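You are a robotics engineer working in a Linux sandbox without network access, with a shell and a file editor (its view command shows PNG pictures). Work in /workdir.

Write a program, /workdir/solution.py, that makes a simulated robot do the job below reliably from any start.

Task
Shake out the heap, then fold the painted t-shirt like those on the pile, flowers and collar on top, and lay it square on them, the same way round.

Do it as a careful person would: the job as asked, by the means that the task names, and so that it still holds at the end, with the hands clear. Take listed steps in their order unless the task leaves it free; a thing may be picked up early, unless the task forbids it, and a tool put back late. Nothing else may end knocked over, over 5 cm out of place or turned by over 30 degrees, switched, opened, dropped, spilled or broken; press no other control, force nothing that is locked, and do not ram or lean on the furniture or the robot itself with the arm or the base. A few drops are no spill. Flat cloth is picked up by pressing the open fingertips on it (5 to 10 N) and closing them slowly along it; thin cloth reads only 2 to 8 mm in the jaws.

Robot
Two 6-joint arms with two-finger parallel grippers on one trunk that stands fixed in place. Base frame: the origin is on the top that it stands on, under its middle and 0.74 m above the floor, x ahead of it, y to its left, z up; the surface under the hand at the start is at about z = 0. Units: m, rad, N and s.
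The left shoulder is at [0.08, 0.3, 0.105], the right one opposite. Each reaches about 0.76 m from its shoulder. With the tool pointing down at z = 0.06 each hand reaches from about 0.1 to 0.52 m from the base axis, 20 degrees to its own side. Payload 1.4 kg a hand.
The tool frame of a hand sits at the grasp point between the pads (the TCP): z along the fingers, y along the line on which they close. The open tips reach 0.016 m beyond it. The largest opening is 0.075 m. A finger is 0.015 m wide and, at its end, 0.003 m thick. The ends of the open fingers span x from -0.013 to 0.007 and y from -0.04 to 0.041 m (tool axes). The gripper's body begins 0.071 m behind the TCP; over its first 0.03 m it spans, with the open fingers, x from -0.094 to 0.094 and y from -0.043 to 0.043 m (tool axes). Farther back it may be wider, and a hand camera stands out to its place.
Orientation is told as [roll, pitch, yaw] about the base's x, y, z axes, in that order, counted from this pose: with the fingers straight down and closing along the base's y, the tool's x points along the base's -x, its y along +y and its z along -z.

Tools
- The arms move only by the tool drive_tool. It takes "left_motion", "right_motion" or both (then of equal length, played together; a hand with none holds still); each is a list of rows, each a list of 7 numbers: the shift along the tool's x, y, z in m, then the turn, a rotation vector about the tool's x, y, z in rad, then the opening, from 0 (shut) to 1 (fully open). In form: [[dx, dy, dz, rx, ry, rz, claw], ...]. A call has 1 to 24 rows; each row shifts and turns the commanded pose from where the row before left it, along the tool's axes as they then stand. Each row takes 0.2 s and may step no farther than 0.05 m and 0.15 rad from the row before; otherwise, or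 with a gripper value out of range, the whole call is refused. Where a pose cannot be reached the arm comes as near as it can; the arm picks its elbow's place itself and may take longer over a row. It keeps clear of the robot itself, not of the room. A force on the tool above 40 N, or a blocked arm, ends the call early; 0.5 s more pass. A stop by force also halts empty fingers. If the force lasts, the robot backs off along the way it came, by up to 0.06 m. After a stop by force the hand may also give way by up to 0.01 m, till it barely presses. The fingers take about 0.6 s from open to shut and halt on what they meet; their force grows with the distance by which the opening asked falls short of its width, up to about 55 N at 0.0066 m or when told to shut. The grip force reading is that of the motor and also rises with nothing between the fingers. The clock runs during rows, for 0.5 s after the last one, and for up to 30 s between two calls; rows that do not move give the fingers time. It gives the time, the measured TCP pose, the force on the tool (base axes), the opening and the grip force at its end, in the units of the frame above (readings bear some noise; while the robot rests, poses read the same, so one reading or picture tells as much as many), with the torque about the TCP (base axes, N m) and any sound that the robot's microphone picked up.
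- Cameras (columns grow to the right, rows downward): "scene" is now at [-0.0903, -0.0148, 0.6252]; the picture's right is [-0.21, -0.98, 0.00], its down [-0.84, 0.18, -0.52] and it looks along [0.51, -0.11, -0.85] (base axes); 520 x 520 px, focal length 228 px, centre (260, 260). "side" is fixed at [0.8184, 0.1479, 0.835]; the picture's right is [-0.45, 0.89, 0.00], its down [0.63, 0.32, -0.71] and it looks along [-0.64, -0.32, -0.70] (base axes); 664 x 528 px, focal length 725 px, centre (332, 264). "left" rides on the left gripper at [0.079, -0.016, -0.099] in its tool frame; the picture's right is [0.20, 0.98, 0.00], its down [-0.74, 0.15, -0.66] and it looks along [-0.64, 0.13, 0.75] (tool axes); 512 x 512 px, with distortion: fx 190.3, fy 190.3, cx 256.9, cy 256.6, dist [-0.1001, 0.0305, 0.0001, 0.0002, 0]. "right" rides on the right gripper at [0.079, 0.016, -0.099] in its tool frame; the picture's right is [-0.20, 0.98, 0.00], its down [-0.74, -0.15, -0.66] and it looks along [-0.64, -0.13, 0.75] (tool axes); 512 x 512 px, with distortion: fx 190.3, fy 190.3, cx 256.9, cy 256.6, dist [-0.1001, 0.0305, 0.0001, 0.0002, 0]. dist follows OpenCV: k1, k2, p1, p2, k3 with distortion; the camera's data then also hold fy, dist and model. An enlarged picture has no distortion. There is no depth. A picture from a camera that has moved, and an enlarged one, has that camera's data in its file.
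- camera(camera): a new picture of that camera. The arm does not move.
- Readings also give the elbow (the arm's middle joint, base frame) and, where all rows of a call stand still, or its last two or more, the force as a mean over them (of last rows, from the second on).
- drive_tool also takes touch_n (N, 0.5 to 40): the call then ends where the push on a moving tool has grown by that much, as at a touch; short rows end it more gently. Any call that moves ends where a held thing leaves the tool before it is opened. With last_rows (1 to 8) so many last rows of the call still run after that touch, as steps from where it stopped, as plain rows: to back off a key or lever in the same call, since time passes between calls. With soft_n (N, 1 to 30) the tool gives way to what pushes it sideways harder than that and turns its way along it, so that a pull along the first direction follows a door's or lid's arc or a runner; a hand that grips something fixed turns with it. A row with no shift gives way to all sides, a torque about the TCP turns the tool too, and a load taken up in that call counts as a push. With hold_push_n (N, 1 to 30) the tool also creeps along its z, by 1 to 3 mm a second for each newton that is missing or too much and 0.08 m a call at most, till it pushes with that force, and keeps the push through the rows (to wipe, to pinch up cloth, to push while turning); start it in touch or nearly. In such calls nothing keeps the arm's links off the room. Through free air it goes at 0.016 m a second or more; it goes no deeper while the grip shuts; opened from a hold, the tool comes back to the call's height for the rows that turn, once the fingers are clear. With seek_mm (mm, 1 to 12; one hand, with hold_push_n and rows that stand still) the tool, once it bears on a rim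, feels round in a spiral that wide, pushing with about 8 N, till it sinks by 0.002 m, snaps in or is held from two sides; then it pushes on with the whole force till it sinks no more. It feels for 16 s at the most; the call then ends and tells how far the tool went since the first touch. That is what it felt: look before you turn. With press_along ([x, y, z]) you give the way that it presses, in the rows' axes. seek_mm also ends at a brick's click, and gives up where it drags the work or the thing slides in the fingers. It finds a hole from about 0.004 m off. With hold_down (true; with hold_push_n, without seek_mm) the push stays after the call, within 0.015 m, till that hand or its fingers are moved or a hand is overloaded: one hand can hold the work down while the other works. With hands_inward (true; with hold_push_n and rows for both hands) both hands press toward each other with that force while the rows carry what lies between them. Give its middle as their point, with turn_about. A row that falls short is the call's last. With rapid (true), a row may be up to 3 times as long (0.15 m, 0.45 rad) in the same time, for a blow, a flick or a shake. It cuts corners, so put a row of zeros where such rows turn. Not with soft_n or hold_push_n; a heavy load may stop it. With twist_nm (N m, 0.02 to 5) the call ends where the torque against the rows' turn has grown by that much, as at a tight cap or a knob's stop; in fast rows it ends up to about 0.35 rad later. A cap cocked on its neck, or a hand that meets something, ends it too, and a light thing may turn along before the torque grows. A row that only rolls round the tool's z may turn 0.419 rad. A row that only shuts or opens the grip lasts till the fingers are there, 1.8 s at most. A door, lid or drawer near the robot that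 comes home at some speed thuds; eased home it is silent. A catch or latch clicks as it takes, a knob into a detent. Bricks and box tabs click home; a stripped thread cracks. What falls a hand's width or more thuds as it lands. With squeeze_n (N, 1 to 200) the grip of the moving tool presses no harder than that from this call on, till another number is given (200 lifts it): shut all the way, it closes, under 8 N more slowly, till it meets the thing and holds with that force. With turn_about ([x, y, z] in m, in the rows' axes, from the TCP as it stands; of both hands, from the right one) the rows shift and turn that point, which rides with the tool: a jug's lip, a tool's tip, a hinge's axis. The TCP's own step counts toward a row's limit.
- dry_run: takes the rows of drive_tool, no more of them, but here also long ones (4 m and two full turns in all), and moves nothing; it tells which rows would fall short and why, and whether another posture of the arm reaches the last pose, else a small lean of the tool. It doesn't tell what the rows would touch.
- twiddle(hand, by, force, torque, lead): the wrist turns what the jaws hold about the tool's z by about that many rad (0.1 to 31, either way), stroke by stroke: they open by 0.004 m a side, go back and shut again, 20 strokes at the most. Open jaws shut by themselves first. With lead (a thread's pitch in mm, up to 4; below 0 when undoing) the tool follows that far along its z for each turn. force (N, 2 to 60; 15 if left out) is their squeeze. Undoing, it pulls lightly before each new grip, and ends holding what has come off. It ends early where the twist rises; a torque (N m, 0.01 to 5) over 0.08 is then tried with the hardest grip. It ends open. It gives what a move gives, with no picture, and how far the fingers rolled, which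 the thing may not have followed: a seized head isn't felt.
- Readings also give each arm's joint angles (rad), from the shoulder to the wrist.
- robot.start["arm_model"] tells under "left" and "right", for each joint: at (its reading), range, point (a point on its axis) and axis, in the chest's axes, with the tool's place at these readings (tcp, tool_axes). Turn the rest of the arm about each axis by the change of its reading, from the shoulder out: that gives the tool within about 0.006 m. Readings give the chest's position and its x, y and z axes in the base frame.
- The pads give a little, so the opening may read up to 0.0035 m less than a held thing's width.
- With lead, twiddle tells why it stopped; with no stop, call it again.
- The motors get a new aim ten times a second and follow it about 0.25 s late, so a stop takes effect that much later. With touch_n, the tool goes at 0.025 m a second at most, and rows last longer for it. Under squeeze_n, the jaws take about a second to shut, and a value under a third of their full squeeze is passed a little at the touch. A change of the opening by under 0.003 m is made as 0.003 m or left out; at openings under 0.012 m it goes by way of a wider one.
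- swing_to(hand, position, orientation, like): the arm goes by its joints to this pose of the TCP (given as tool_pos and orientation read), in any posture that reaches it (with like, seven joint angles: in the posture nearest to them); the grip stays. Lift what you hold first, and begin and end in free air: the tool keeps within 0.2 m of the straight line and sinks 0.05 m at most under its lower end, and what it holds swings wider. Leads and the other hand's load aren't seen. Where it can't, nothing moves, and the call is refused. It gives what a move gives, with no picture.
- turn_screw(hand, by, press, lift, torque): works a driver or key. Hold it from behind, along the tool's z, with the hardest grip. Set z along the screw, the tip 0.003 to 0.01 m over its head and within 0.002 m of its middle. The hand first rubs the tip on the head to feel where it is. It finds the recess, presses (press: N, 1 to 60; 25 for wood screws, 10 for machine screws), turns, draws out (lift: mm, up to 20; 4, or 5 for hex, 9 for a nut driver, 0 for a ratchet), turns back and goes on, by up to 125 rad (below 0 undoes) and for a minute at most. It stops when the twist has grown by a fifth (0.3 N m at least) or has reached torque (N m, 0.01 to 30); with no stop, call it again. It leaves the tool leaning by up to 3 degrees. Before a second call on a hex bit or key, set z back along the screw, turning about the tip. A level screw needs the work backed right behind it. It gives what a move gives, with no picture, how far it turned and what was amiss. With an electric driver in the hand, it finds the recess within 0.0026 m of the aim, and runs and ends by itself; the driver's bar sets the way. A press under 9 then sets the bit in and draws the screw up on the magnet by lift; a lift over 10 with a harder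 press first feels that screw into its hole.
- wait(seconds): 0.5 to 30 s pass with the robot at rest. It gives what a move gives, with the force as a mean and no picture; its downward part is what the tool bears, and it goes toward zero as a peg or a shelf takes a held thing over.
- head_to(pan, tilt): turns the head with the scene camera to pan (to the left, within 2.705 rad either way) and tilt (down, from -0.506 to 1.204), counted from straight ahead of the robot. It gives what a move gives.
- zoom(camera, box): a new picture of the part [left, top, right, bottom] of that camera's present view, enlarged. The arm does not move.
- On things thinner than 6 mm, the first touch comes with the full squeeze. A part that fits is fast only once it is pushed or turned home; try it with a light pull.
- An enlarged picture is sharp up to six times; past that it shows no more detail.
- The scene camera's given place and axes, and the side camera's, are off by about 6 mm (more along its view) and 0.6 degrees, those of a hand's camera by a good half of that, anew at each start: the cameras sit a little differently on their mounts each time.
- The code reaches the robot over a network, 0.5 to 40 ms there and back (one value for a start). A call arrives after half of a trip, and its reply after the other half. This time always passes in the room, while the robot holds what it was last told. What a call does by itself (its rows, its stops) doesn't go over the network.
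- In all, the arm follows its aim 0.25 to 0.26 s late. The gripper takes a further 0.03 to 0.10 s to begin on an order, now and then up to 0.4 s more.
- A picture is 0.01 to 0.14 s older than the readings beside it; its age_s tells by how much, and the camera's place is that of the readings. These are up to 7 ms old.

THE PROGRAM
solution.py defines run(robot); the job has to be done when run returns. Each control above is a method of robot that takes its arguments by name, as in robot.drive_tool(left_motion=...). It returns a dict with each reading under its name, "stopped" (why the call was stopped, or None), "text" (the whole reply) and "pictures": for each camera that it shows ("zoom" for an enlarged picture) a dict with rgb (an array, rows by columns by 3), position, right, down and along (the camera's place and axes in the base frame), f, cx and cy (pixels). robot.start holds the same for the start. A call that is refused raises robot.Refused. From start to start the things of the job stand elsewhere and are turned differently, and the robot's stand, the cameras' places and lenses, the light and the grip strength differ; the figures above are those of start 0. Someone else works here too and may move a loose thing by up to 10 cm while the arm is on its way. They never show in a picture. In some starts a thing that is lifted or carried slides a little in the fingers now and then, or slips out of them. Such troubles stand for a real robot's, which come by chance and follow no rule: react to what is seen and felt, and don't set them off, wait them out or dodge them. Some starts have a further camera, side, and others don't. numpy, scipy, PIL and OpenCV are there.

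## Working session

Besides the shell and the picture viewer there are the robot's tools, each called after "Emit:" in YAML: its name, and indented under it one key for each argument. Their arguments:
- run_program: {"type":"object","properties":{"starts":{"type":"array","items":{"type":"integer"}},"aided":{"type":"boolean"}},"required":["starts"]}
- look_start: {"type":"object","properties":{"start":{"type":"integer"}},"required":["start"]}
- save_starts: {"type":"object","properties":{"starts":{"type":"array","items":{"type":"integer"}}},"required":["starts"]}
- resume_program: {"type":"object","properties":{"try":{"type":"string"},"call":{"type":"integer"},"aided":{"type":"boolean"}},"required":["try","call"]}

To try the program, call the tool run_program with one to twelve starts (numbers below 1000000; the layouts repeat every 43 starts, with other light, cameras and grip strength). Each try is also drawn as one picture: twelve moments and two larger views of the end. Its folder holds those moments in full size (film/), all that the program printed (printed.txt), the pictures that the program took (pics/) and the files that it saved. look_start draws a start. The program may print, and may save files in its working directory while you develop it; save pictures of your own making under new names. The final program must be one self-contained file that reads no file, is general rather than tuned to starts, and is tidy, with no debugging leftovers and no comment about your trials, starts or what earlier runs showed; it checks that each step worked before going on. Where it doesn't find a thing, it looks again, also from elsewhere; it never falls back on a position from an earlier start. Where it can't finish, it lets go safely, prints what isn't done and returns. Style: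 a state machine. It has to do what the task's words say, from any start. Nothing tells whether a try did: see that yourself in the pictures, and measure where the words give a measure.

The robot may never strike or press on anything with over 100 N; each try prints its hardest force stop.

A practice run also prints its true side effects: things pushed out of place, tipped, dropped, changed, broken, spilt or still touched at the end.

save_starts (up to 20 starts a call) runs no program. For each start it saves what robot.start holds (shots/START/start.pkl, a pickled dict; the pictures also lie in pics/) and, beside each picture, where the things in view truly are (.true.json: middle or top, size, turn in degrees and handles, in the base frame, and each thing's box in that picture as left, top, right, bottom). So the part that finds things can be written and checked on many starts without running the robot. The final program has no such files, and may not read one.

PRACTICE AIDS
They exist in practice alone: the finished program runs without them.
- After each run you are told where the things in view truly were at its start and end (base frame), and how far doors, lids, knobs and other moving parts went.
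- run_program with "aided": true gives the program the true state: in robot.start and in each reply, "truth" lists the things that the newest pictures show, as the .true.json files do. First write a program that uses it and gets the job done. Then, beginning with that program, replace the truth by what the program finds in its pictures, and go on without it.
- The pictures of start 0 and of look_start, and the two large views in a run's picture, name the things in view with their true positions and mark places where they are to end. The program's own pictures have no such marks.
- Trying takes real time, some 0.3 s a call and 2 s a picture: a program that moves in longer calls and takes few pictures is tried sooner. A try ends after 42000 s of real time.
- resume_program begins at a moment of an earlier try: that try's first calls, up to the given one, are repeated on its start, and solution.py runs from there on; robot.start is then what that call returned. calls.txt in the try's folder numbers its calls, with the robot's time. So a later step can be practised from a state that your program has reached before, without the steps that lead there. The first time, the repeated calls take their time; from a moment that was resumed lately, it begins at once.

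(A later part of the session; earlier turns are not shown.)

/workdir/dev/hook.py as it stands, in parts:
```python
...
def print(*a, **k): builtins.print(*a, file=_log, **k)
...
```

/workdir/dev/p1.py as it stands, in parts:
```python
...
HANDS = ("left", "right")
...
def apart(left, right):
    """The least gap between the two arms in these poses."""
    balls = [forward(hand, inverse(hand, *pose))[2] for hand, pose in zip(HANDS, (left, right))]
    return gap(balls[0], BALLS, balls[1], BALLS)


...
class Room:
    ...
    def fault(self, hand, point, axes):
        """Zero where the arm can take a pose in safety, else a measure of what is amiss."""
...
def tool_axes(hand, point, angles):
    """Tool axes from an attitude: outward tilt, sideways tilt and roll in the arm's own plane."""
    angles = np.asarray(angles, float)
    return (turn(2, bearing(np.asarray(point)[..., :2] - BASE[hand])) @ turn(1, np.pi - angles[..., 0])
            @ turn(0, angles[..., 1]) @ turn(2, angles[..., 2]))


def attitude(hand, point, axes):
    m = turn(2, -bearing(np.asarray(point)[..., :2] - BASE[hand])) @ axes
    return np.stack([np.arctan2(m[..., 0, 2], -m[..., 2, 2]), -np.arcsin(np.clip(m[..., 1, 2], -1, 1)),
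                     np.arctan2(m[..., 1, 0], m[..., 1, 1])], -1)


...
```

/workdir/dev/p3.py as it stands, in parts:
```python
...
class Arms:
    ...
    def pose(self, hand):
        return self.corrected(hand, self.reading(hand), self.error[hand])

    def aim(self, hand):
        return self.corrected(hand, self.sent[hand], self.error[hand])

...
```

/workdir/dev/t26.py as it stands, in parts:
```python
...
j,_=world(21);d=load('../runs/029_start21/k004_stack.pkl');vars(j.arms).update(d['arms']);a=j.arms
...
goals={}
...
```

```bash
cd /workdir/dev; cat p5.py; cat hook.py e3.py e5.py r.py
```

```text
# ----------------------------------------------------------------- the job

class Job(Bench):
    """The state machine: each state is a method that gives the next one."""
    WIDTH = 0.195
    BITE = 0.02
    INSET = 0.022

    def __init__(self, robot):
        super().__init__(robot)
        self.folded_once = False
        self.rehangs = 0
        self.failed = []
        self.tried = []

    def survey(self):
        """Take the arms out of the way, find the errors of arms and camera, and find the pile."""
        cloth = np.zeros(self.grid.shape, bool)
        for _ in range(3):
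            cloth |= self.eye.view().cloth & (self.room.inside(self.grid.xy) > 0)
            for hand in HANDS:
                self.arms.find_rest(hand, self.eye, at(self.grid.xy[morph(cloth, cv2.MORPH_DILATE, 12)][::150], 0.02))
            self.arms.park()
        calibrate(self.arms, self.eye)
        self.pile = self.room.pile = Pile(self.eye, self.eye.view())
        for hand in HANDS:
            self.arms.find_rest(hand, self.eye, at(self.grid.xy[self.pile.distance(self.grid.xy) < 0.02][::100], 0.05))
        return self.judge

    def recover(self):
        self.put_down()
        return self.judge if self.pile else self.survey

    def judge(self):
        """Look how the shirt lies and choose what to do with it."""
        self.arms.park()
        self.sight = sight = self.look()
        self.lie = lie = Lie(self.grid, sight.mask, sight.corners)
        choices = ((self.fold_sleeve, self.folded_once and lie.misfit < 0.0045 and lie.side_fold() is not None),
                   (self.spread, lie.misfit < 0.0075),
                   (self.rehang, self.grid.area(sight.mask) > 0.045 and self.rehangs < 4))
        return next((state for state, fits in choices if fits and self.failed.count(state) < 2), self.shake_out)

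    def laid(self, folded_once=False):
        self.release(*HANDS)
        self.folded_once, self.failed = folded_once, []
        return self.judge

    # Shaking out: the lowest point of hanging cloth is one of its corners.

    def pinch_corner(self, corners, hand, inset=0.02):
        """Pinch the first of the corners that the hand can take."""
        for point, inward, _ in corners:
            grips, cost = self.grips({hand: (at(point + inset * inward, 0), across(inward))})
            if cost < 4:
                self.tried.append(point)
                return self.pinch(grips)
        raise Setback("no corner of the shirt is in reach")

    def plan_trail(self, hand):
        """A way for one hand to lay the hanging shirt's tail where the other can pinch it; its site and cost."""
        way = np.linspace([0.08, 0.0, 0.53], [-0.37, 0.0, 0.2], 4)
        tail = np.array([[0.0, 0.0, 0.0], [-0.1, 0.07, 0.0], [-0.1, -0.07, 0.0], [-0.2, 0.06, 0.0], [-0.2, -0.06, 0.0], [-0.28, 0.0, 0.0]])
        site, cost = self.site({hand: way}, tail, np.arange(-50, 51, 10) - 90 * SIDE[hand], {OTHER[hand]: tail[:3]})
        return {hand: site(way)}, site, cost

    def shake_out(self):
        """Hang the shirt from one hand, shake it, lay its tail on the table and pinch that with the other."""
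        sight = self.sight
        self.folded_once, self.rehangs = False, 0

        def rank(corner):
            return 2 * corner[2] - norm(corner[0] - sight.middle) + sum(norm(corner[0] - old) < 0.03 for old in self.tried[-4:])

        plans = {hand: self.plan_trail(hand) for hand in HANDS}
        corners = [(self.eye.at_height(point, 0.015), inward, share) for point, inward, share in sorted(sight.corners, key=rank)]
        hand = min(HANDS, key=lambda hand: plans[hand][2] + self.room.hemmed_in[hand])
        ways, site, _ = plans[hand]
        self.pinch_corner(corners + [(sight.middle, heading(0.0), 1.0)], hand, 0.025)
        self.hoist(ways)
        self.shake(ways, 3)
        self.draw(ways, 0.07)
        corners = [corner for corner in self.look().corners if norm(corner[0] - site.origin) < 0.3]
        self.pinch_corner(sorted(corners, key=lambda corner: 0.1 * corner[2] - corner[0] @ heading(site.angle))[:2], OTHER[hand])
        return self.lay_across

    def rehang(self):
        """Take the corner that hung lowest, which is a true one, and a sharp one next to it."""
        self.folded_once, self.rehangs = False, self.rehangs + 1
        corners = self.sight.corners[:7]
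        pairs = [(one, other) for one in corners for other in corners if one is not other]
        if not pairs:
            return self.shake_out
        ends = max(pairs, key=lambda pair: norm(pair[0][0] - pair[1][0]))
        aside = across(unit(ends[1][0] - ends[0][0]))

        def rank(pair):
            (apex, _, sharp), (point, _, also_sharp) = pair
            return sharp + also_sharp + 2 * abs(norm(apex - point) - 0.34) - 2 * abs((apex - ends[0][0]) @ aside)

        for pair in sorted(pairs, key=rank)[:8]:
            grips, cost = self.grips_for_two([(at(point + 0.018 * inward, 0), across(inward)) for point, inward, _ in pair])
            if cost < 5 and norm(pair[0][0] - pair[1][0]) > 0.18:
                self.pinch(grips)
                return self.lay_across
        return self.shake_out

    def lay_across(self):
        """Hang the shirt taut between both hands, shake it and lay it down."""
        span = self.stretch()
        height = np.interp(span, [0.35, 0.47], [0.47, 0.35])
        ways = {hand: np.linspace([height - 0.02, SIDE[hand] * span / 2, height], [0.0, SIDE[hand] * span / 2, 0.05], 4) for hand in HANDS}
        edge = ((0.02, 0.08), (0.02, span / 2), (0.14, 0.19), (height - 0.08, 0.16), (height - 0.08, 0.05))
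        cloth = np.array([(x, side * y, 0) for side in (1, -1) for x, y in edge])
        later = {hand: np.array([[0.0, SIDE[hand] * span / 2, 0], [height - 0.12, SIDE[hand] * 0.12, 0]]) for hand in HANDS}
        ways = self.site(ways, cloth, np.arange(-80, 81, 8), later)[0].ways(ways)
        self.hoist(ways)
        self.shake(ways)
        self.draw(ways)
        return self.laid()

    # Spreading and folding

    def spot(self, name, side):
        """Where and how to pinch a point of the pattern, or None if it does not lie free."""
        lie, sight = self.lie, self.sight
        own = np.array(lie.SPOTS[name]) * [side, 1]
        if not lie.lies_free(own):
            return None
        point, inner = lie.placed(lie.fit, np.array([own, own + 0.01 * np.array(lie.INWARD[name]) * [side, 1]]))
        if name == "shoulder":
            inward = unit(inner - point)
            return at(sight.rim[norm(sight.rim - point).argmin()] + 0.016 * inward, 0), across(inward)
        tip, inward, _ = min(sight.corners, key=lambda corner: norm(corner[0] - point))
        return (at(tip + 0.02 * inward, 0), across(inward)) if norm(tip - point) < 0.05 else None

    def spread(self):
        """Hang the shirt by one side and lay it down; if it comes to lie on its face, fold that side over too."""
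        lie, options = self.lie, []
        for side in (1, -1):
            spots = self.spot("hem", side), self.spot("shoulder", side)
            if any(spot is None for spot in spots):
                continue
            inward = np.diff(lie.placed(lie.fit, np.array([[0.16 * side, -0.27], [0.15 * side, -0.27]])), axis=0)[0]
            for hem_hand in HANDS:
                grips, cost = self.grips({hem_hand: spots[0], OTHER[hem_hand]: spots[1]})
                flips = across(inward) @ (grips["left"][0] - grips["right"][0])[:2] < 0
                if cost < 6:
                    options.append((0.3 * cost - 1.5 * flips + (hem_hand == "left"), hem_hand, grips, flips))
        if not options:
            return self.rehang
        _, hem_hand, grips, flips = min(options, key=lambda option: option[0])
        ways, overs = self.plan_spread(hem_hand)
        self.folded_once = False
        self.pinch(grips)
        self.hoist(ways)
        self.shake(ways)
        chest = np.mgrid[-0.08:0.08:0.008, -0.08:0.08:0.008].reshape(2, -1).T
        hem, top = ways[hem_hand][0], ways[OTHER[hem_hand]][0]
        on_its_face = self.eye.sees_flowers(top + (chest[:, :1] + 0.11) * unit(hem - top) + (chest[:, 1:] - 0.15) * UP)
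        self.draw(ways)
        if flips and on_its_face:
            self.draw(overs, 0.035)
        return self.laid(flips and on_its_face)

    def plan_spread(self, hem_hand):
        """The hands' ways down and then back over the fold, at a site that also suits the later folds."""
        top = -SIDE[hem_hand]
        path = np.array([(0.29, 0.45), (0.15, 0.315), (0.01, 0.175), (-0.125, 0.035), (-0.085, 0.05), (-0.045, 0.02)])
        ways = {hem_hand: at(np.c_[path[:, 0], np.full(6, -0.2 * top)], path[:, 1]),
                OTHER[hem_hand]: at(np.c_[path[:, 0] + 0.005, np.full(6, 0.172 * top)], path[:, 1])}
        cloth = np.array([(-0.12, 0.2), (-0.12, 0), (-0.12, -0.215), (0.03, -0.215), (0.16, -0.215), (0.16, -0.14), (0.16, -0.07),
                          (0.16, 0.0), (0.22, 0.03), (0.27, 0.115), (0.15, 0.18), (0.03, 0.215)]) * [1, top]
        ends = [[0.0, 0.21 * top, 0.0], [0.0, -0.225 * top, 0.0]]
        later = {hem_hand: np.array([[0.146, -0.2 * top, 0], *ends]), OTHER[hem_hand]: np.array([[0.23, 0.11 * top, 0], *ends])}

        def trouble(site):
            collar = top * across(heading(site.angle))

            def spots(y):
                return [(site([-side * top * 0.075, y * top, 0]), collar) for side in (1, -1)]

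            costs = [self.half_fold(spots(0.19), -0.41 * collar)[2], self.grips_to_carry(spots(-0.03))[1]]
            return 0.3 * sum(max(cost - 2.5, 0) for cost in costs)

        ways = self.site(ways, at(cloth, 0), np.arange(-60, 91, 5), later, trouble)[0].ways(ways)
        return {hand: way[:4] for hand, way in ways.items()}, {hand: way[3:] for hand, way in ways.items()}

    def fold_sleeve(self):
        """Fold the sleeve that still lies out onto the back."""
        lie = self.lie
        side = -lie.side_fold()
        self.collar, self.open_side = spun(np.array([0.0, 1.0]), lie.fit[2]), side
        shirt = Site(lie.fit[:2], lie.fit[2])
        outward = spun(unit([side, -0.3]), shirt.angle)
        point = self.edge(shirt([0.235 * side, -0.125, 0]), outward, 0.01, 0.003)
        grips, cost = min((self.grips({hand: (point, outward)}) for hand in HANDS), key=lambda each: each[1])
        ends, more = self.grips({hand: (shirt([0.075 * side, -0.125, 0]), outward) for hand in grips}, like=grips)
        if max(cost, more) > 8:
            return self.spread
        self.folded_once = False
        self.pinch(grips)
        self.release(*grips, stroke=0.03 * self.fold(grips, ends, 0.8))
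        return self.fold_side

    def edge(self, point, outward, inset, height):
        """The point so far inside the shirt's edge, which lies at a height, in line with a point near that edge."""
        rim = self.eye.at_height(self.sight.rim, height)
        offsets = rim - point[:2]
        return at(rim[(np.abs(offsets @ across(outward)) + 0.2 * np.abs(offsets @ outward)).argmin()] - inset * outward, 0)

    def box(self, height):
        """Look at the folded shirt; gives its frame, whose y points to the collar, and its half width and half length."""
        self.arms.park()
        self.sight = self.look()
        rim = self.eye.at_height(self.sight.rim, height)
        degrees = cv2.minAreaRect(rim.astype(np.float32))[2]
        angle = max(np.radians(degrees + np.arange(4) * 90), key=lambda angle: across(heading(angle)) @ self.collar)
        low, high = np.percentile(spun(rim, -angle), [4, 96], axis=0)
        self.collar = across(heading(angle))
        return Site(spun((low + high) / 2, angle), angle), (high - low) / 2

    def fold_side(self):
        """Fold the second side over."""
        shirt, (width, length) = self.box(0.006)
        side = self.open_side
        outward = side * heading(shirt.angle)
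        hem = self.edge(shirt([side * width, 0.022 - length, 0]), outward, 0.009, 0.003)
        shoulder = self.edge(shirt([side * width, length - 0.075, 0]), outward, 0.018, 0.012)
        grips, cost = self.grips_for_two([(hem, outward), (shoulder, outward)], 0.4)
        line = shirt.origin @ outward - width + self.WIDTH
        ends = {}
        for hand, (point, _) in grips.items():
            apart = 0.012 * np.sign((point[:2] - shirt.origin) @ self.collar) * self.collar
            ends[hand] = point + at(2 * (line - point[:2] @ outward) * outward + apart, 0), outward
        ends, more = self.grips(ends, 0.4, grips)
        if max(cost, more) > 10:
            raise Setback("the side is out of reach")
        self.pinch(grips)
        self.release(*grips, stroke=0.03 * self.fold(grips, ends, 0.8))
        return self.fold_half

    def end_spots(self, shirt, width, y, height):
        """Where and how to pinch an end of the folded shirt next to its corners: on its frame's x and -x side."""
        outward = np.sign(y) * self.collar
        return [(self.edge(shirt([side * (width - self.INSET), y, 0]), outward, self.BITE, height), outward) for side in (1, -1)]

    def half_fold(self, spots, shift):
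        """The poses in which to pinch the shoulders and to put them down so far off, and the worse of their costs."""
        options = []
        for order in (spots, spots[::-1]):
            grips, cost = self.grips(dict(zip(HANDS, order)), 0.4, sweep=0.02)
            ends, more = self.grips({hand: (point + at(shift, 0.01), way) for hand, (point, way) in zip(HANDS, order)}, 0.4, grips)
            options.append((grips, ends, max(cost, more)))
        return min(options, key=lambda option: option[2])

    def fold_half(self):
        """Fold the shoulders down to a little beyond the hem."""
        strip, (width, length) = self.box(0.008)
        grips, ends, cost = self.half_fold(self.end_spots(strip, width, length, 0.006), -2 * (self.pile.size[1] - self.BITE - 0.005) * self.collar)
        if cost > 10:
            raise Setback("the shoulders are out of reach")
        self.pinch(grips, 0.04, self.collar)
        self.release(*HANDS, stroke=0.03 * self.fold(grips, ends, 0.7))
        self.collar = -self.collar
        return self.stack

    def pile_sides(self):
        """The side of the pile that each hand takes, so that neither has to reach farther than it must."""
        corners = {side: Site(self.pile.middle, self.pile.angle)([0.075 * side, -0.1, 0])[:2] for side in (1, -1)}
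        return min(({"left": side, "right": -side} for side in (1, -1)),
                   key=lambda sides: max(norm(corners[side] - BASE[hand]) for hand, side in sides.items()))

    def grips_to_carry(self, spots):
        return self.grips({hand: spots[side < 0] for hand, side in self.pile_sides().items()}, 0.4, sweep=0.025)

    def plan_carry(self, grips, packet, length):
        """Legs that lift the folded shirt by its fold, turn it in the air and draw it onto the pile, and their cost."""
        span = (grips["left"][0] - grips["right"][0])[:2]
        hanging, top = 2 * length - self.BITE, self.pile.HEIGHT
        rising = packet([(0, y - length + self.BITE, z) for y, z in ((0, 0.025), (0.03, 0.1), (0.07, 0.18), (0.08, hanging + 0.05))])
        laying = Site(self.pile.middle, self.pile.angle)([(0, y, z) for y, z in (
            (length + 0.05, hanging + 0.05), (length - 0.03, hanging + 0.025), (0.0, top + 0.14), (-0.055, top + 0.08), (self.BITE - length, top + 0.03))])
        first, last = wrap(bearing(span) - np.pi / 2), wrap(self.pile.angle - self.pile_sides()["left"] * np.pi / 2)
        shares = np.linspace(0, 1, 5 + int(abs(last - first) / 0.7))[1:-1]
        middles = np.vstack([rising, rising[-1] + shares[:, None] * (laying[0] - rising[-1]), laying])
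        turns = (last - first) * np.r_[np.zeros(len(rising)), shares, np.ones(len(laying))]
        ways = {}
        for hand in HANDS:
            points = middles + at(SIDE[hand] * (norm(span) / 2 + 0.003) * across(heading(first + turns)), 0)
            outward = points[:, :2] - BASE[hand]
            over = (norm(outward) - SHOULDER[0] - np.sqrt(0.757 ** 2 - (points[:, 2] - SHOULDER[1]) ** 2)).clip(0)
            ways[hand] = points - at(outward * (over / norm(outward))[:, None], 0)
        return self.arms.attitudes(ways, {hand: turn(2, turns) @ axes for hand, (_, axes) in grips.items()})

    def stack(self):
        """Take the folded shirt by its fold, let it hang, and lay it on the pile."""
        packet, (width, length) = self.box(0.014)
        grips, cost = self.grips_to_carry(self.end_spots(packet, width, -length, 0.012))
        if cost > 10:
            raise Setback("the fold is out of reach")
        legs, more = self.plan_carry(grips, packet, length)
        print('CARRY', cost, more, self.arms.plan([leg(**{h: (p + 0.025 * UP, R, None) for h, (p, R) in grips.items()}), *legs], 1)[2], [[attitude(h, *l[3][h][:2]).round(1).tolist() for l in legs] for h in HANDS])
        self.pinch(grips, 0.05, -self.collar)
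        self.arms.move(*legs[:-4])
        self.check_hold()
        self.hanging()
        self.arms.move(*self.arms.made_up(legs[-4:-1]))
        self.arms.move(*self.arms.made_up(legs[-1:]))
        self.release(*HANDS, stroke=-0.015 * across(heading(self.pile.angle)))
        return self.inspect

    def hanging(self):
        pass

    def inspect(self):
        self.arms.park()
        return None


# ================================================================ development hooks
import builtins, os, re, time, pickle
np.set_printoptions(precision=3, suppress=True, linewidth=220)
_log = open('log.txt', 'w', buffering=1)
def print(*a, **k): builtins.print(*a, file=_log, **k)
START = int(re.findall(r'start(\d+)', os.getcwd())[-1])
class Spy:
    def __init__(s, robot):
        s._r = robot; s.start = robot.start; s.Refused = robot.Refused; s.n = 0; s.clock = 0; s.truth = robot.start.get('truth'); s.t0 = time.time()
    def __getattr__(s, name):
        def call(**k):
            t = time.time(); out = getattr(s._r, name)(**k); s.n += 1
            if out.get('truth'): s.truth = out['truth']
            if 'clock' in out:
                extra = [l for l in out['text'].split('\n') if not l.startswith(('left_', 'right_', 'chest', 'clock', 'head', 'stops so')) and 'joints allow' not in l]
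                hs = [h for h in HANDS if h + '_motion' in k]
                print(f'  [{s.n} {name} wall {time.time()-t:.0f} dt {out["clock"]-s.clock:.1f} t {out["clock"]}]', *[f'{h[0].upper()} {out[h+"_tool_pos"]} F{out[h+"_wrist_force"]} w {out[h+"_grip_width"]}' for h in hs], *(['!!', extra] if extra else []))
                s.clock = out['clock']
            return out
        return call
    def shirt(s):
        return next((t for t in s.truth or [] if t['name'].startswith('painted t')), None)
_count = [0]
def keep(name, im, obj=None):
    _count[0] += 1
    f = f'k{_count[0]:03d}_{name}'
    print('KEEP', f, obj['n'] if obj else '')
    cv2.imwrite(f + '.jpg', im[..., ::-1], [cv2.IMWRITE_JPEG_QUALITY, 92])
    if obj: pickle.dump(obj, open(f + '.pkl', 'wb'))
def _mark(im,g,lie):
    P=lambda c:np.round(g.cell(c)[...,::-1]).astype(np.int32)
    for p in P(lie.placed(lie.fit,lie.RIM)): cv2.circle(im,tuple(p.tolist()),1,(255,255,0),-1)
def _plain(o,skip): return {k:v for k,v in vars(o).items() if k not in skip}
class Dev(Job):
    def __init__(s,robot):
        s.robot=robot;super().__init__(robot);s.state='start'
    @classmethod
    def resumed(cls,robot,run,pkl):
        c=pickle.load(open(f'/workdir/runs/{run}/cal.pkl','rb'));d=pickle.load(open(f'/workdir/runs/{run}/{pkl}.pkl','rb'));pickle.dump(c,open('cal.pkl','wb'))
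        def init(e,robot):
            e.robot=robot;e.error,e.table_blue,e.whole=c['err'],c['tb'],c['whole'];r=c['room'];e.room=Room(r['normals'],r['offsets'],r['walled'])
        Eye.__init__=init
        if 'arms' in d: robot.start=dict(d['arms']['reply'])
        s=cls(robot);robot.n=d['n'];s.arms.error=c['aerr'];s.pile=Pile.__new__(Pile);vars(s.pile).update(d['pile']);s.pile.eye=s.eye;s.room.pile=s.pile
        if 'arms' in d: vars(s.arms).update(d['arms']);vars(s).update(d['job'])
        else:
            for h in HANDS: s.arms.rests[h]=s.arms.pose(h);s.arms.jaw[h]=0.04
        return s
    def look(s):
        g=super().look();t=s.robot.shirt()
        im=g.view.rgb.copy();P=lambda c:tuple(s.grid.cell(c)[::-1].astype(int).tolist())
        for c,d,_ in g.corners: cv2.circle(im,P(c),7,(255,0,255),1)
        cv2.drawContours(im,cv2.findContours(s.pile.mask(s.grid).astype('u1'),0,1)[0],-1,(0,255,0),1)
        txt=''
        if s.state=='judge' and s.grid.area(g.mask)>0.05:
            lie=Lie(s.grid,g.mask,g.corners);_mark(im,s.grid,lie);txt=f'{lie.misfit*1000:.1f}'
        if t:
            for i,c in enumerate(t['own_corners']+[t['neck']]): cv2.circle(im,P(c),3,[(255,0,0),(255,0,0),(0,255,0),(0,255,0),(255,255,255)][i],-1)
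            print('TRUTH',t['own_corners'],t['neck'],t['lies_open'],t['top_z'])
        print('LOOK',s.state,txt,'area',round(s.grid.area(g.mask),3),'pile',s.pile.middle,round(np.degrees(s.pile.angle)))
        im=im[70:440,110:530].copy();cv2.putText(im,f's{START} {txt}',(290,16),0,0.55,(200,0,0),2)
        s.save(im,g.view.picture)
        return g
    def save(s,im,pic):
        keep(s.state,im,dict(pic=pic,truth=s.robot.truth,pile=_plain(s.pile,['eye']),n=s.robot.n,
            arms=dict(_plain(s.arms,['robot','room','reach']),reply={k:v for k,v in s.arms.reply.items() if k!='pictures'}),job={k:v for k,v in vars(s).items() if k in('collar','open_side','folded_once','rehangs','holding')}))
    def survey(s):
        out=super().survey();eye,arms=s.eye,s.arms
        pickle.dump(dict(err=eye.error,aerr=arms.error,tb=eye.table_blue,room=_plain(eye.room,['pile']),whole=eye.whole,pile=_plain(s.pile,['eye'])),open('cal.pkl','wb'))
        return out
    def site(s,*a):
        t=time.process_time();o=super().site(*a);print('SITE',list(a[0]),o[0].origin,np.degrees(o[0].angle).round(),round(o[1],2),'cpu',round(time.process_time()-t,2));return o
    def snap(s,name='hang'):
        keep(name,s.robot.camera(camera='scene')['pictures']['scene']['rgb'][:400,60:460])
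    def shake(s,ways,*a):
        super().shake(ways,*a)
        if len(ways)==2 and SNAP: s.snap()
    def stretch(s):
        o=super().stretch();print('SPAN',round(o,3));return o
    def box(s,*a):
        o=super().box(*a);print('BOX',o[0].origin,np.degrees(o[0].angle).round(),2*o[1]);return o
    def hanging(s):
        p=np.mean([s.arms.pose(h)[0] for h in s.holding],0)
        keep('carry',s.eye.close_up([p+[x,y,z] for x in(-.15,.15) for y in(-.15,.15) for z in(0.03,-0.3)])['rgb'])
    def inspect(s):
        s.arms.park();pic=s.eye.view(s.pile.middle,0.22).picture;t=s.robot.shirt()
        if t:
            o=lambda c:np.r_[(np.array(c[:2])-s.pile.middle)@s.pile.axes,c[2]].round(3)
            print('FINAL',t,'\n  own',[o(c) for c in t['own_corners']+[t['neck']]])
        s.save(pic['rgb'],pic)
        return super().inspect()
    def pinch(s,grips,*a,**k):
        print('PINCH',{h:(p[:2],attitude(h,p,R).round(2)) for h,(p,R) in grips.items()});super().pinch(grips,*a,**k)
        if s.state in CAMS: s.cams()
    def cams(s):
        keep('cams',np.hstack([s.robot.camera(camera=h)['pictures'][h]['rgb'][100:400,160:360] for h in HANDS]))
    def release(s,*h,**k):
        if s.state in CAMS: s.cams()
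        super().release(*h,**k)
_plan,_best=Arms.plan,Arms.move_best
_faults=[]
def _logged(s,legs,*a):
    out=_plan(s,legs,*a);_faults.append((round(float(out[2]),3),{h:w[-1][0].round(2) for h,w in out[0].items()}))
    return out
def _moved(s,routes,**k):
    _faults.clear()
    try: _best(s,routes,**k)
    finally:
        if _faults[-1][0]>0.004: print('  faults',[f for f,_ in _faults],_faults[0][1])
Arms.plan,Arms.move_best=_logged,_moved
SNAP=True;CAMS=()
def drive(job,state,steps,until=()):
    import traceback
    for _ in range(steps):
        if state is None or state.__name__ in until: break
        job.state=state.__name__;print('STATE',job.state,'call',job.robot.n,'t',job.robot.clock,'wall',round(time.time()-job.robot.t0))
        try: state=state()
        except Setback as e:
            print('SETBACK',e);job.failed.append(state);state=job.recover if job.failed.count(job.recover)<3 else None
        except Exception:
            print(traceback.format_exc());break
        if time.time()-job.robot.t0>WALL and job.state=='judge': break
WALL=6000
RUN=int((re.findall(r'(\d+)_start',os.getcwd()) or [0])[-1])
def run(robot):
    job=Dev(Spy(robot))
    drive(job,job.survey,30)
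CAMS=('fold_half','stack')
def run(robot):
    job=Dev.resumed(Spy(robot),'021_start21','k002_fold_half')
    drive(job,job.fold_half,3)
```

```bash
cd /workdir/dev; cat t26.py t15.py fr.py fake.py lg.sh fk.sh z.py; ./mk.sh e3.py r.py; python3 t26.py
```

```text
from t15 import *
j,_=world(21);d=load('../runs/029_start21/k004_stack.pkl');vars(j.arms).update(d['arms']);a=j.arms
G={'left':(np.array([0.409,-0.025,0]),[-0.02,0.21,-1.47]),'right':(np.array([0.27,-0.095,0]),[0,0,-0.3])}
goals={}
for h,(p,an) in G.items():
    R=tool_axes(h,p,an);goals[h]=(p+0.025*along_jaws(R,heading(np.radians(122)))+0.055*UP,R,0.05)
print(apart(goals['left'][:2],goals['right'][:2]),[j.room.fault(h,*goals[h][:2]) for h in HANDS])
for h in HANDS: print(h,a.aim(h)[0],attitude(h,*a.aim(h)),j.room.fault(h,*a.aim(h)))
t=time.time()
try:
    legs=list(a.detour(goals));print(len(legs),a.plan(legs)[2])
except Setback as e: print(e)
print(time.time()-t)
exec(open('lib.py').read())
import time
class Stub: pass
def world(s):
    st=load(f'../shots/{s}/start.pkl');r=Stub();r.start=st
    room,_=find_table(st['pictures']['scene'])
    t=true_pile(s);p=Pile.__new__(Pile);p.middle=np.array(t['centre'][:2]);p.size=np.array([0.189,0.229]);p.angle=np.radians(t['yaw'])
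    b=Job.__new__(Job);b.room=room;b.grid=Eye.GRID;e=Eye.__new__(Eye);e.room=room;e.whole=st['pictures']['scene'];e.error=np.zeros(6);b.eye=e;b.arms=Arms(r,e);b.reach=Reach(room);room.pile=p;b.holding=set();b.pile=p
    return b,t
if __name__=='__main__':
  for s in range(33):
    b,t=world(s)
    o=np.argsort(bearing(b.room.normals))
    print(s,b.pile.middle,np.degrees(b.pile.angle).round(),[(int(np.degrees(bearing(b.room.normals[k]))),round(b.room.offsets[k],2),'W' if b.room.walled[k] else '') for k in o if b.room.normals[k,0]>-0.5].__repr__().replace('np.float64',''),[round(float(b.room.clearance(b.arms.balls(h))),3) for h in HANDS])
"""Run the built resume program on the kinematic stand-in, with the picture of the pkl named."""
import sys,os,pickle
from fake import Fake
st=int(sys.argv[1].split('start')[1].split('/')[0]);d=f'/tmp/{sys.argv[2] if len(sys.argv)>2 else "000"}_start{st}';os.makedirs(d,exist_ok=True);os.chdir(d)
for f in os.listdir(d): os.remove(f)
sys.path.insert(0,'/workdir');import solution
k=pickle.load(open(f'/workdir/runs/{sys.argv[1]}.pkl','rb'))
r=Fake(st);r.o=dict(k['arms']['reply']);r.o['truth']=k['truth'];r.start=dict(r.o)
c=pickle.load(open(f'/workdir/runs/{sys.argv[1].split("/")[0]}/cal.pkl','rb'))
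r.zoom=lambda **_:dict(pictures={'zoom':k['pic']},text='');r.pic=c['whole']
solution.run(r);solution._log.flush();print(open('log.txt').read())
"""A kinematic stand-in robot for catching plain programming errors before a real try."""
import pickle,sys,os,numpy as np,cv2
from scipy.spatial.transform import Rotation as Rot
class Fake:
    class Refused(Exception): pass
    def __init__(s,start,pic=None):
        s.start=pickle.load(open(f'/workdir/shots/{start}/start.pkl','rb'));s.start['truth']=__import__('json').load(open(f'/workdir/shots/{start}/pics/000_scene.true.json'))['things'];s.o=dict(s.start);s.pic=pic or s.start['pictures']['scene'];s.t=0;g=sorted(__import__('glob').glob(f'/workdir/runs/*_start{start}/k002_heap.pkl'));s.pic=pickle.load(open(g[0],'rb'))['pic'] if g else s.pic;s.cmd={}
    def head_to(s,**k): return dict(s.o)
    def wait(s,**k): return dict(s.o)
    def camera(s,**k): return dict(pictures={k['camera']:s.pic},text='')
    def zoom(s,camera,box):
        k=520/(box[2]-box[0]);p=dict(s.pic)
        p['rgb']=cv2.warpAffine(p['rgb'],np.array([[k,0,-box[0]*k],[0,k,-box[1]*k]]),(520,520));p['f']*=k;p['cx']=(p['cx']-box[0])*k;p['cy']=(p['cy']-box[1])*k
        return dict(pictures={'zoom':p},text='')
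    def drive_tool(s,**k):
        D=np.diag([-1.,1,-1]);m=3 if k.get('rapid') else 1
        for h in('left','right'):
            if h+'_motion' not in k: continue
            p=np.array(s.cmd.get(h,s.o[h+'_tool_pos']));R=Rot.from_euler('xyz',s.o[h+'_orientation']).as_matrix()@D
            assert 1<=len(k[h+'_motion'])<=24
            for r in k[h+'_motion']:
                assert np.linalg.norm(r[:3])<=0.05*m and np.linalg.norm(r[3:6])<=0.15*m,r
                p=p+R@r[:3];R=R@Rot.from_rotvec(r[3:6]).as_matrix()
            
            s.cmd[h]=p.copy();p[2]=max(p[2],0.016);s.o[h+'_tool_pos']=p.round(4).tolist();s.o[h+'_orientation']=Rot.from_matrix(R@D).as_euler('xyz').tolist();s.o[h+'_grip_width']=round(max(0.003,r[6]*0.075),4)
            n=len(k[h+'_motion'])
        s.t+=0.5+0.2*n;s.o['clock']=round(s.t,1)
        return dict(s.o)
if __name__=='__main__':
    st=int(sys.argv[1]);d=f'/tmp/fake_start{st}';os.makedirs(d,exist_ok=True);os.chdir(d)
    for f in os.listdir(d): os.remove(f)
    sys.path.insert(0,'/workdir');import solution
    solution.run(Fake(st))
#!/bin/bash
# usage: lg.sh folder...
for f in "$@"; do echo "=== $f"; grep -v '^  \[.*[0-9]$\|KEEP' $f/log.txt | cut -c1-${W:-200}; done
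#!/bin/bash
# usage: fk.sh lines starts...
n=$1; shift
for s in "$@"; do t=$(date +%s); python3 /workdir/dev/fake.py $s 2>&1 | tail -4; echo "== $s $(( $(date +%s)-t ))s"; grep -v '^  \[\|KEEP\|TRUTH\|^LOOK' /tmp/fake_start$s/log.txt | cut -c1-150|head -$n; done
"""usage: z.py cols size files  (pkl -> close-up of the shirt, jpg as it is)"""
import sys,pickle,cv2,numpy as np
from mont import mont
ims=[]
for f in sys.argv[3:]:
    if not f.endswith('.pkl'): ims.append(f);continue
    d=pickle.load(open(f,'rb'));im=d['pic']['rgb'][...,::-1]
    b=cv2.morphologyEx((im[...,0].astype(int)-im[...,2]>45).astype('u1'),cv2.MORPH_OPEN,np.ones((3,3)))
    n,l,st,c=cv2.connectedComponentsWithStats(b);x,y,w,h,_=st[1+st[1:,4].argmax()];r=max(w,h)//2+12;cx,cy=x+w//2,y+h//2
    im=im[max(cy-r,0):cy+r,max(cx-r,0):cx+r]
    im=np.ascontiguousarray(np.clip(im*1.35,0,255).astype('u1'));cv2.putText(im,f.split('/')[-2].replace('start','s')+' '+f.split('/')[-1][1:4],(3,12),0,r/500+0.1,(0,0,255),1)
    ims.append(im)
mont(ims,'m.png',int(sys.argv[1]),int(sys.argv[2]))
built
0.031072122487286316 [np.float64(0.0), np.float64(0.0)]
left [0.358 0.33  0.156] [ 0.323  0.001 -0.002] 0.0
right [ 0.584 -0.195  0.161] [ 0.79  -0.002 -0.004] 0.0
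the arms have no clear way
1.7461299896240234
```

```bash
cd /workdir/dev; cat > t27.py <<'EOF'
exec(open('t26.py').read().split('t=time.time()')[0])
def st(h,pose): return np.r_[pose[0],attitude(h,*pose[:2])]
S=np.array([st(h,a.aim(h)) for h in HANDS]);E=np.array([st(h,goals[h]) for h in HANDS])
def show(A,B,n=12):
    X=np.linspace(A,B,n);pair=[(e[:,:3],tool_axes(h,e[:,:3],e[:,3:])) for h,e in zip(HANDS,X.swapaxes(0,1))]
    print(' gap',apart(*pair).round(3),'\n L',j.room.fault('left',*pair[0]).round(3),'\n R',j.room.fault('right',*pair[1]).round(3))
print(S,E)
show(S,E);M=np.array([S[0],E[1]]);print('right first');show(S,M);show(M,E)
M=np.array([E[0],S[1]]);print('left first');show(S,M);show(M,E)
EOF
python3 t27.py
```

```text
0.031072122487286316 [np.float64(0.0), np.float64(0.0)]
left [0.358 0.33  0.156] [ 0.323  0.001 -0.002] 0.0
right [ 0.584 -0.195  0.161] [ 0.79  -0.002 -0.004] 0.0
[[ 0.358  0.33   0.156  0.323  0.001 -0.002]
 [ 0.584 -0.195  0.161  0.79  -0.002 -0.004]] [[ 0.392 -0.006  0.055 -0.021  0.21  -1.464]
 [ 0.248 -0.083  0.055  0.     0.    -0.217]]
 gap [ 0.41   0.41   0.366  0.322  0.276  0.227  0.179  0.134  0.073  0.02  -0.007  0.031] 
 L [0. 0. 0. 0. 0. 0. 0. 0. 0. 0. 0. 0.] 
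 R [0. 0. 0. 0. 0. 0. 0. 0. 0. 0. 0. 0.]
right first
 gap [0.41  0.41  0.41  0.396 0.378 0.361 0.344 0.326 0.309 0.285 0.259 0.235] 
 L [0. 0. 0. 0. 0. 0. 0. 0. 0. 0. 0. 0.] 
 R [0. 0. 0. 0. 0. 0. 0. 0. 0. 0. 0. 0.]
 gap [ 0.235  0.211  0.187  0.159  0.128  0.095  0.061  0.027 -0.004 -0.02  -0.003  0.031] 
 L [0. 0. 0. 0. 0. 0. 0. 0. 0. 0. 0. 0.] 
 R [0. 0. 0. 0. 0. 0. 0. 0. 0. 0. 0. 0.]
left first
 gap [0.41  0.41  0.402 0.376 0.35  0.325 0.294 0.262 0.229 0.196 0.164 0.131] 
 L [0. 0. 0. 0. 0. 0. 0. 0. 0. 0. 0. 0.] 
 R [0. 0. 0. 0. 0. 0. 0. 0. 0. 0. 0. 0.]
 gap [ 0.131  0.117  0.101  0.085  0.059  0.035  0.015 -0.014 -0.041 -0.022 -0.006  0.031] 
 L [0. 0. 0. 0. 0. 0. 0. 0. 0. 0. 0. 0.] 
 R [0. 0. 0. 0. 0. 0. 0. 0. 0. 0. 0. 0.]
```

```bash
cd /workdir/dev; diff old_p5_A.txt p5.py | head -150
```

```text
8c8
<     BELOW = 0.03
---
>     BITE = 0.02
176c176,177
<         later = {hem_hand: np.array([[0.146, -0.2 * top, 0]]), OTHER[hem_hand]: np.array([[0.23, 0.11 * top, 0]])}
---
>         ends = [[0.0, 0.21 * top, 0.0], [0.0, -0.225 * top, 0.0]]
>         later = {hem_hand: np.array([[0.146, -0.2 * top, 0], *ends]), OTHER[hem_hand]: np.array([[0.23, 0.11 * top, 0], *ends])}
179,180c180,185
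<             costs = [self.grips_for_two([(site([x, y, 0]), heading(site.angle + np.pi / 2)) for x in (-0.062, 0.062)], 0.4)[1]
<                      for y in (-0.2 * top, 0.17 * top)]
---
>             collar = top * across(heading(site.angle))
> 
>             def spots(y):
>                 return [(site([-side * top * 0.075, y * top, 0]), collar) for side in (1, -1)]
> 
>             costs = [self.half_fold(spots(0.19), -0.41 * collar)[2], self.grips_to_carry(spots(-0.03))[1]]
200c205
<         self.release(*grips, strokes=dict.fromkeys(grips, 0.03 * self.fold(grips, ends, 0.8)))
---
>         self.release(*grips, stroke=0.03 * self.fold(grips, ends, 0.8))
237c242
<         self.release(*grips, strokes=dict.fromkeys(grips, 0.03 * self.fold(grips, ends, 0.8)))
---
>         self.release(*grips, stroke=0.03 * self.fold(grips, ends, 0.8))
240c245
<     def end_spots(self, shirt, width, y, inset, height):
---
>     def end_spots(self, shirt, width, y, height):
243c248,257
<         return [(self.edge(shirt([side * (width - self.INSET), y, 0]), outward, inset, height), outward) for side in (1, -1)]
---
>         return [(self.edge(shirt([side * (width - self.INSET), y, 0]), outward, self.BITE, height), outward) for side in (1, -1)]
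> 
>     def half_fold(self, spots, shift):
>         """The poses in which to pinch the shoulders and to put them down so far off, and the worse of their costs."""
>         options = []
>         for order in (spots, spots[::-1]):
>             grips, cost = self.grips(dict(zip(HANDS, order)), 0.4, sweep=0.02)
>             ends, more = self.grips({hand: (point + at(shift, 0.01), way) for hand, (point, way) in zip(HANDS, order)}, 0.4, grips)
>             options.append((grips, ends, max(cost, more)))
>         return min(options, key=lambda option: option[2])
246c260
<         """Fold the hem up to the shoulders."""
---
>         """Fold the shoulders down to a little beyond the hem."""
248,256c262,267
<         grips, cost = self.grips_for_two(self.end_spots(strip, width, -length, 0.02, 0.005), 0.4, 0.02)
<         shoulders = [point for point, _ in self.end_spots(strip, width + 0.005, length, 0.022, 0.006)]
<         ends = {hand: (min(shoulders, key=lambda each: norm(each - point)) + 0.012 * UP, self.collar) for hand, (point, _) in grips.items()}
<         ends, more = self.grips(ends, 0.4, grips)
<         if max(cost, more) > 10:
<             raise Setback("the hem is out of reach")
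<         self.pinch(grips, 0.04, -self.collar)
<         self.fold(grips, ends, 0.7)
<         self.release(*HANDS, strokes=dict.fromkeys(HANDS, 0.03 * self.collar))
---
>         grips, ends, cost = self.half_fold(self.end_spots(strip, width, length, 0.006), -2 * (self.pile.size[1] - self.BITE - 0.005) * self.collar)
>         if cost > 10:
>             raise Setback("the shoulders are out of reach")
>         self.pinch(grips, 0.04, self.collar)
>         self.release(*HANDS, stroke=0.03 * self.fold(grips, ends, 0.7))
>         self.collar = -self.collar
259,291c270,296
<     def pile_ways(self):
<         """Each hand's way over the pile from its fold to its collar, as far as it reaches, and the side that it takes."""
<         pile, half, top = Site(self.pile.middle, self.pile.angle), self.pile.size[1] / 2, self.pile.HEIGHT
<         hanging = 2 * half - self.BELOW
<         way = np.array([(0.03 - half, hanging + 0.035), (-0.005 - half, hanging + 0.005), (0.05 - half, 0.78 * hanging),
<                         (0.11 - half, 0.5 * hanging), (half - self.BELOW, 0.03)])
<         options = []
<         for sides in ({"left": 1, "right": -1}, {"left": -1, "right": 1}):
<             ways, short = {}, 0.0
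<             for hand, side in sides.items():
<                 points = pile(np.c_[np.full(len(way), side * (self.WIDTH / 2 - self.INSET + 0.003)), way + [0, top]])
<                 outward = points[:, :2] - BASE[hand]
<                 over = (norm(outward) - SHOULDER[0] - np.sqrt(0.757 ** 2 - (points[:, 2] - SHOULDER[1]) ** 2)).clip(0)
<                 ways[hand], short = points - at(outward * (over / norm(outward))[:, None], 0), short + norm(outward).max() ** 4
<             options.append((short, ways, sides))
<         return min(options, key=lambda option: option[0])[1:]
< 
<     def plan_carry(self, grips, packet, lay):
<         """Legs that lift the folded shirt by its shoulders, turn it in the air and lay it down, and their cost."""
<         def pair(points):
<             span = points["left"] - points["right"]
<             return np.r_[(points["left"] + points["right"]) / 2, wrap(bearing(span) - np.pi / 2), norm(span) / 2]
< 
<         start = pair({hand: point for hand, (point, _) in grips.items()})
<         end = pair({hand: way[0] for hand, way in lay.items()})
<         back = -across(heading(packet.angle))
<         rising = [start + [*(aside * back), up, 0, 0] for aside, up in ((0, 0.025), (0.04, 0.11), (0.1, 0.19), (0.12, end[2] - 0.02))]
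<         pairs = np.vstack([rising, np.linspace(rising[-1], end, 5 + int(abs(end[3] - start[3]) / 0.7))[1:-1]])
<         ways = {hand: np.vstack([pairs[:, :3] + at(SIDE[hand] * pairs[:, 4:] * across(heading(pairs[:, 3])), 0), lay[hand]]) for hand in HANDS}
<         turns = turn(2, np.r_[pairs[:, 3], np.full(len(lay["left"]), end[3])] - start[3])
<         pitches = np.r_[np.zeros(len(pairs)), np.linspace(0, -0.8, len(lay["left"]))]
<         turns = turn(2, self.pile.angle) @ turn(0, pitches) @ turn(2, -self.pile.angle) @ turns
<         return self.arms.attitudes(ways, {hand: turns @ axes for hand, (_, axes) in grips.items()})
---
>     def pile_sides(self):
>         """The side of the pile that each hand takes, so that neither has to reach farther than it must."""
>         corners = {side: Site(self.pile.middle, self.pile.angle)([0.075 * side, -0.1, 0])[:2] for side in (1, -1)}
>         return min(({"left": side, "right": -side} for side in (1, -1)),
>                    key=lambda sides: max(norm(corners[side] - BASE[hand]) for hand, side in sides.items()))
> 
>     def grips_to_carry(self, spots):
>         return self.grips({hand: spots[side < 0] for hand, side in self.pile_sides().items()}, 0.4, sweep=0.025)
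> 
>     def plan_carry(self, grips, packet, length):
>         """Legs that lift the folded shirt by its fold, turn it in the air and draw it onto the pile, and their cost."""
>         span = (grips["left"][0] - grips["right"][0])[:2]
>         hanging, top = 2 * length - self.BITE, self.pile.HEIGHT
>         rising = packet([(0, y - length + self.BITE, z) for y, z in ((0, 0.025), (0.03, 0.1), (0.07, 0.18), (0.08, hanging + 0.05))])
>         laying = Site(self.pile.middle, self.pile.angle)([(0, y, z) for y, z in (
>             (length + 0.05, hanging + 0.05), (length - 0.03, hanging + 0.025), (0.0, top + 0.14), (-0.055, top + 0.08), (self.BITE - length, top + 0.03))])
>         first, last = wrap(bearing(span) - np.pi / 2), wrap(self.pile.angle - self.pile_sides()["left"] * np.pi / 2)
>         shares = np.linspace(0, 1, 5 + int(abs(last - first) / 0.7))[1:-1]
>         middles = np.vstack([rising, rising[-1] + shares[:, None] * (laying[0] - rising[-1]), laying])
>         turns = (last - first) * np.r_[np.zeros(len(rising)), shares, np.ones(len(laying))]
>         ways = {}
>         for hand in HANDS:
>             points = middles + at(SIDE[hand] * (norm(span) / 2 + 0.003) * across(heading(first + turns)), 0)
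>             outward = points[:, :2] - BASE[hand]
>             over = (norm(outward) - SHOULDER[0] - np.sqrt(0.757 ** 2 - (points[:, 2] - SHOULDER[1]) ** 2)).clip(0)
>             ways[hand] = points - at(outward * (over / norm(outward))[:, None], 0)
>         return self.arms.attitudes(ways, {hand: turn(2, turns) @ axes for hand, (_, axes) in grips.items()})
294c299
<         """Take the folded shirt by its shoulders, let it hang, and lay it on the pile."""
---
>         """Take the folded shirt by its fold, let it hang, and lay it on the pile."""
296,299c301,304
<         lay, sides = self.pile_ways()
<         spots = dict(zip((-1, 1), self.end_spots(packet, width, length, 0.028, 0.008)))
<         grips, cost = self.grips({hand: spots[side] for hand, side in sides.items()}, 0.4, sweep=0.025)
<         legs, more = self.plan_carry(grips, packet, lay)
---
>         grips, cost = self.grips_to_carry(self.end_spots(packet, width, -length, 0.012))
>         if cost > 10:
>             raise Setback("the fold is out of reach")
>         legs, more = self.plan_carry(grips, packet, length)
301,302c306,307
<         self.pinch(grips, 0.05, self.collar)
<         self.arms.move(*legs[1:-4])
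---
>         self.pinch(grips, 0.05, -self.collar)
>         self.arms.move(*legs[:-4])
305,306c310,312
<         self.arms.move(*legs[-4:])
<         self.release(*HANDS, strokes=dict.fromkeys(HANDS, 0.04 * across(heading(self.pile.angle))))
```

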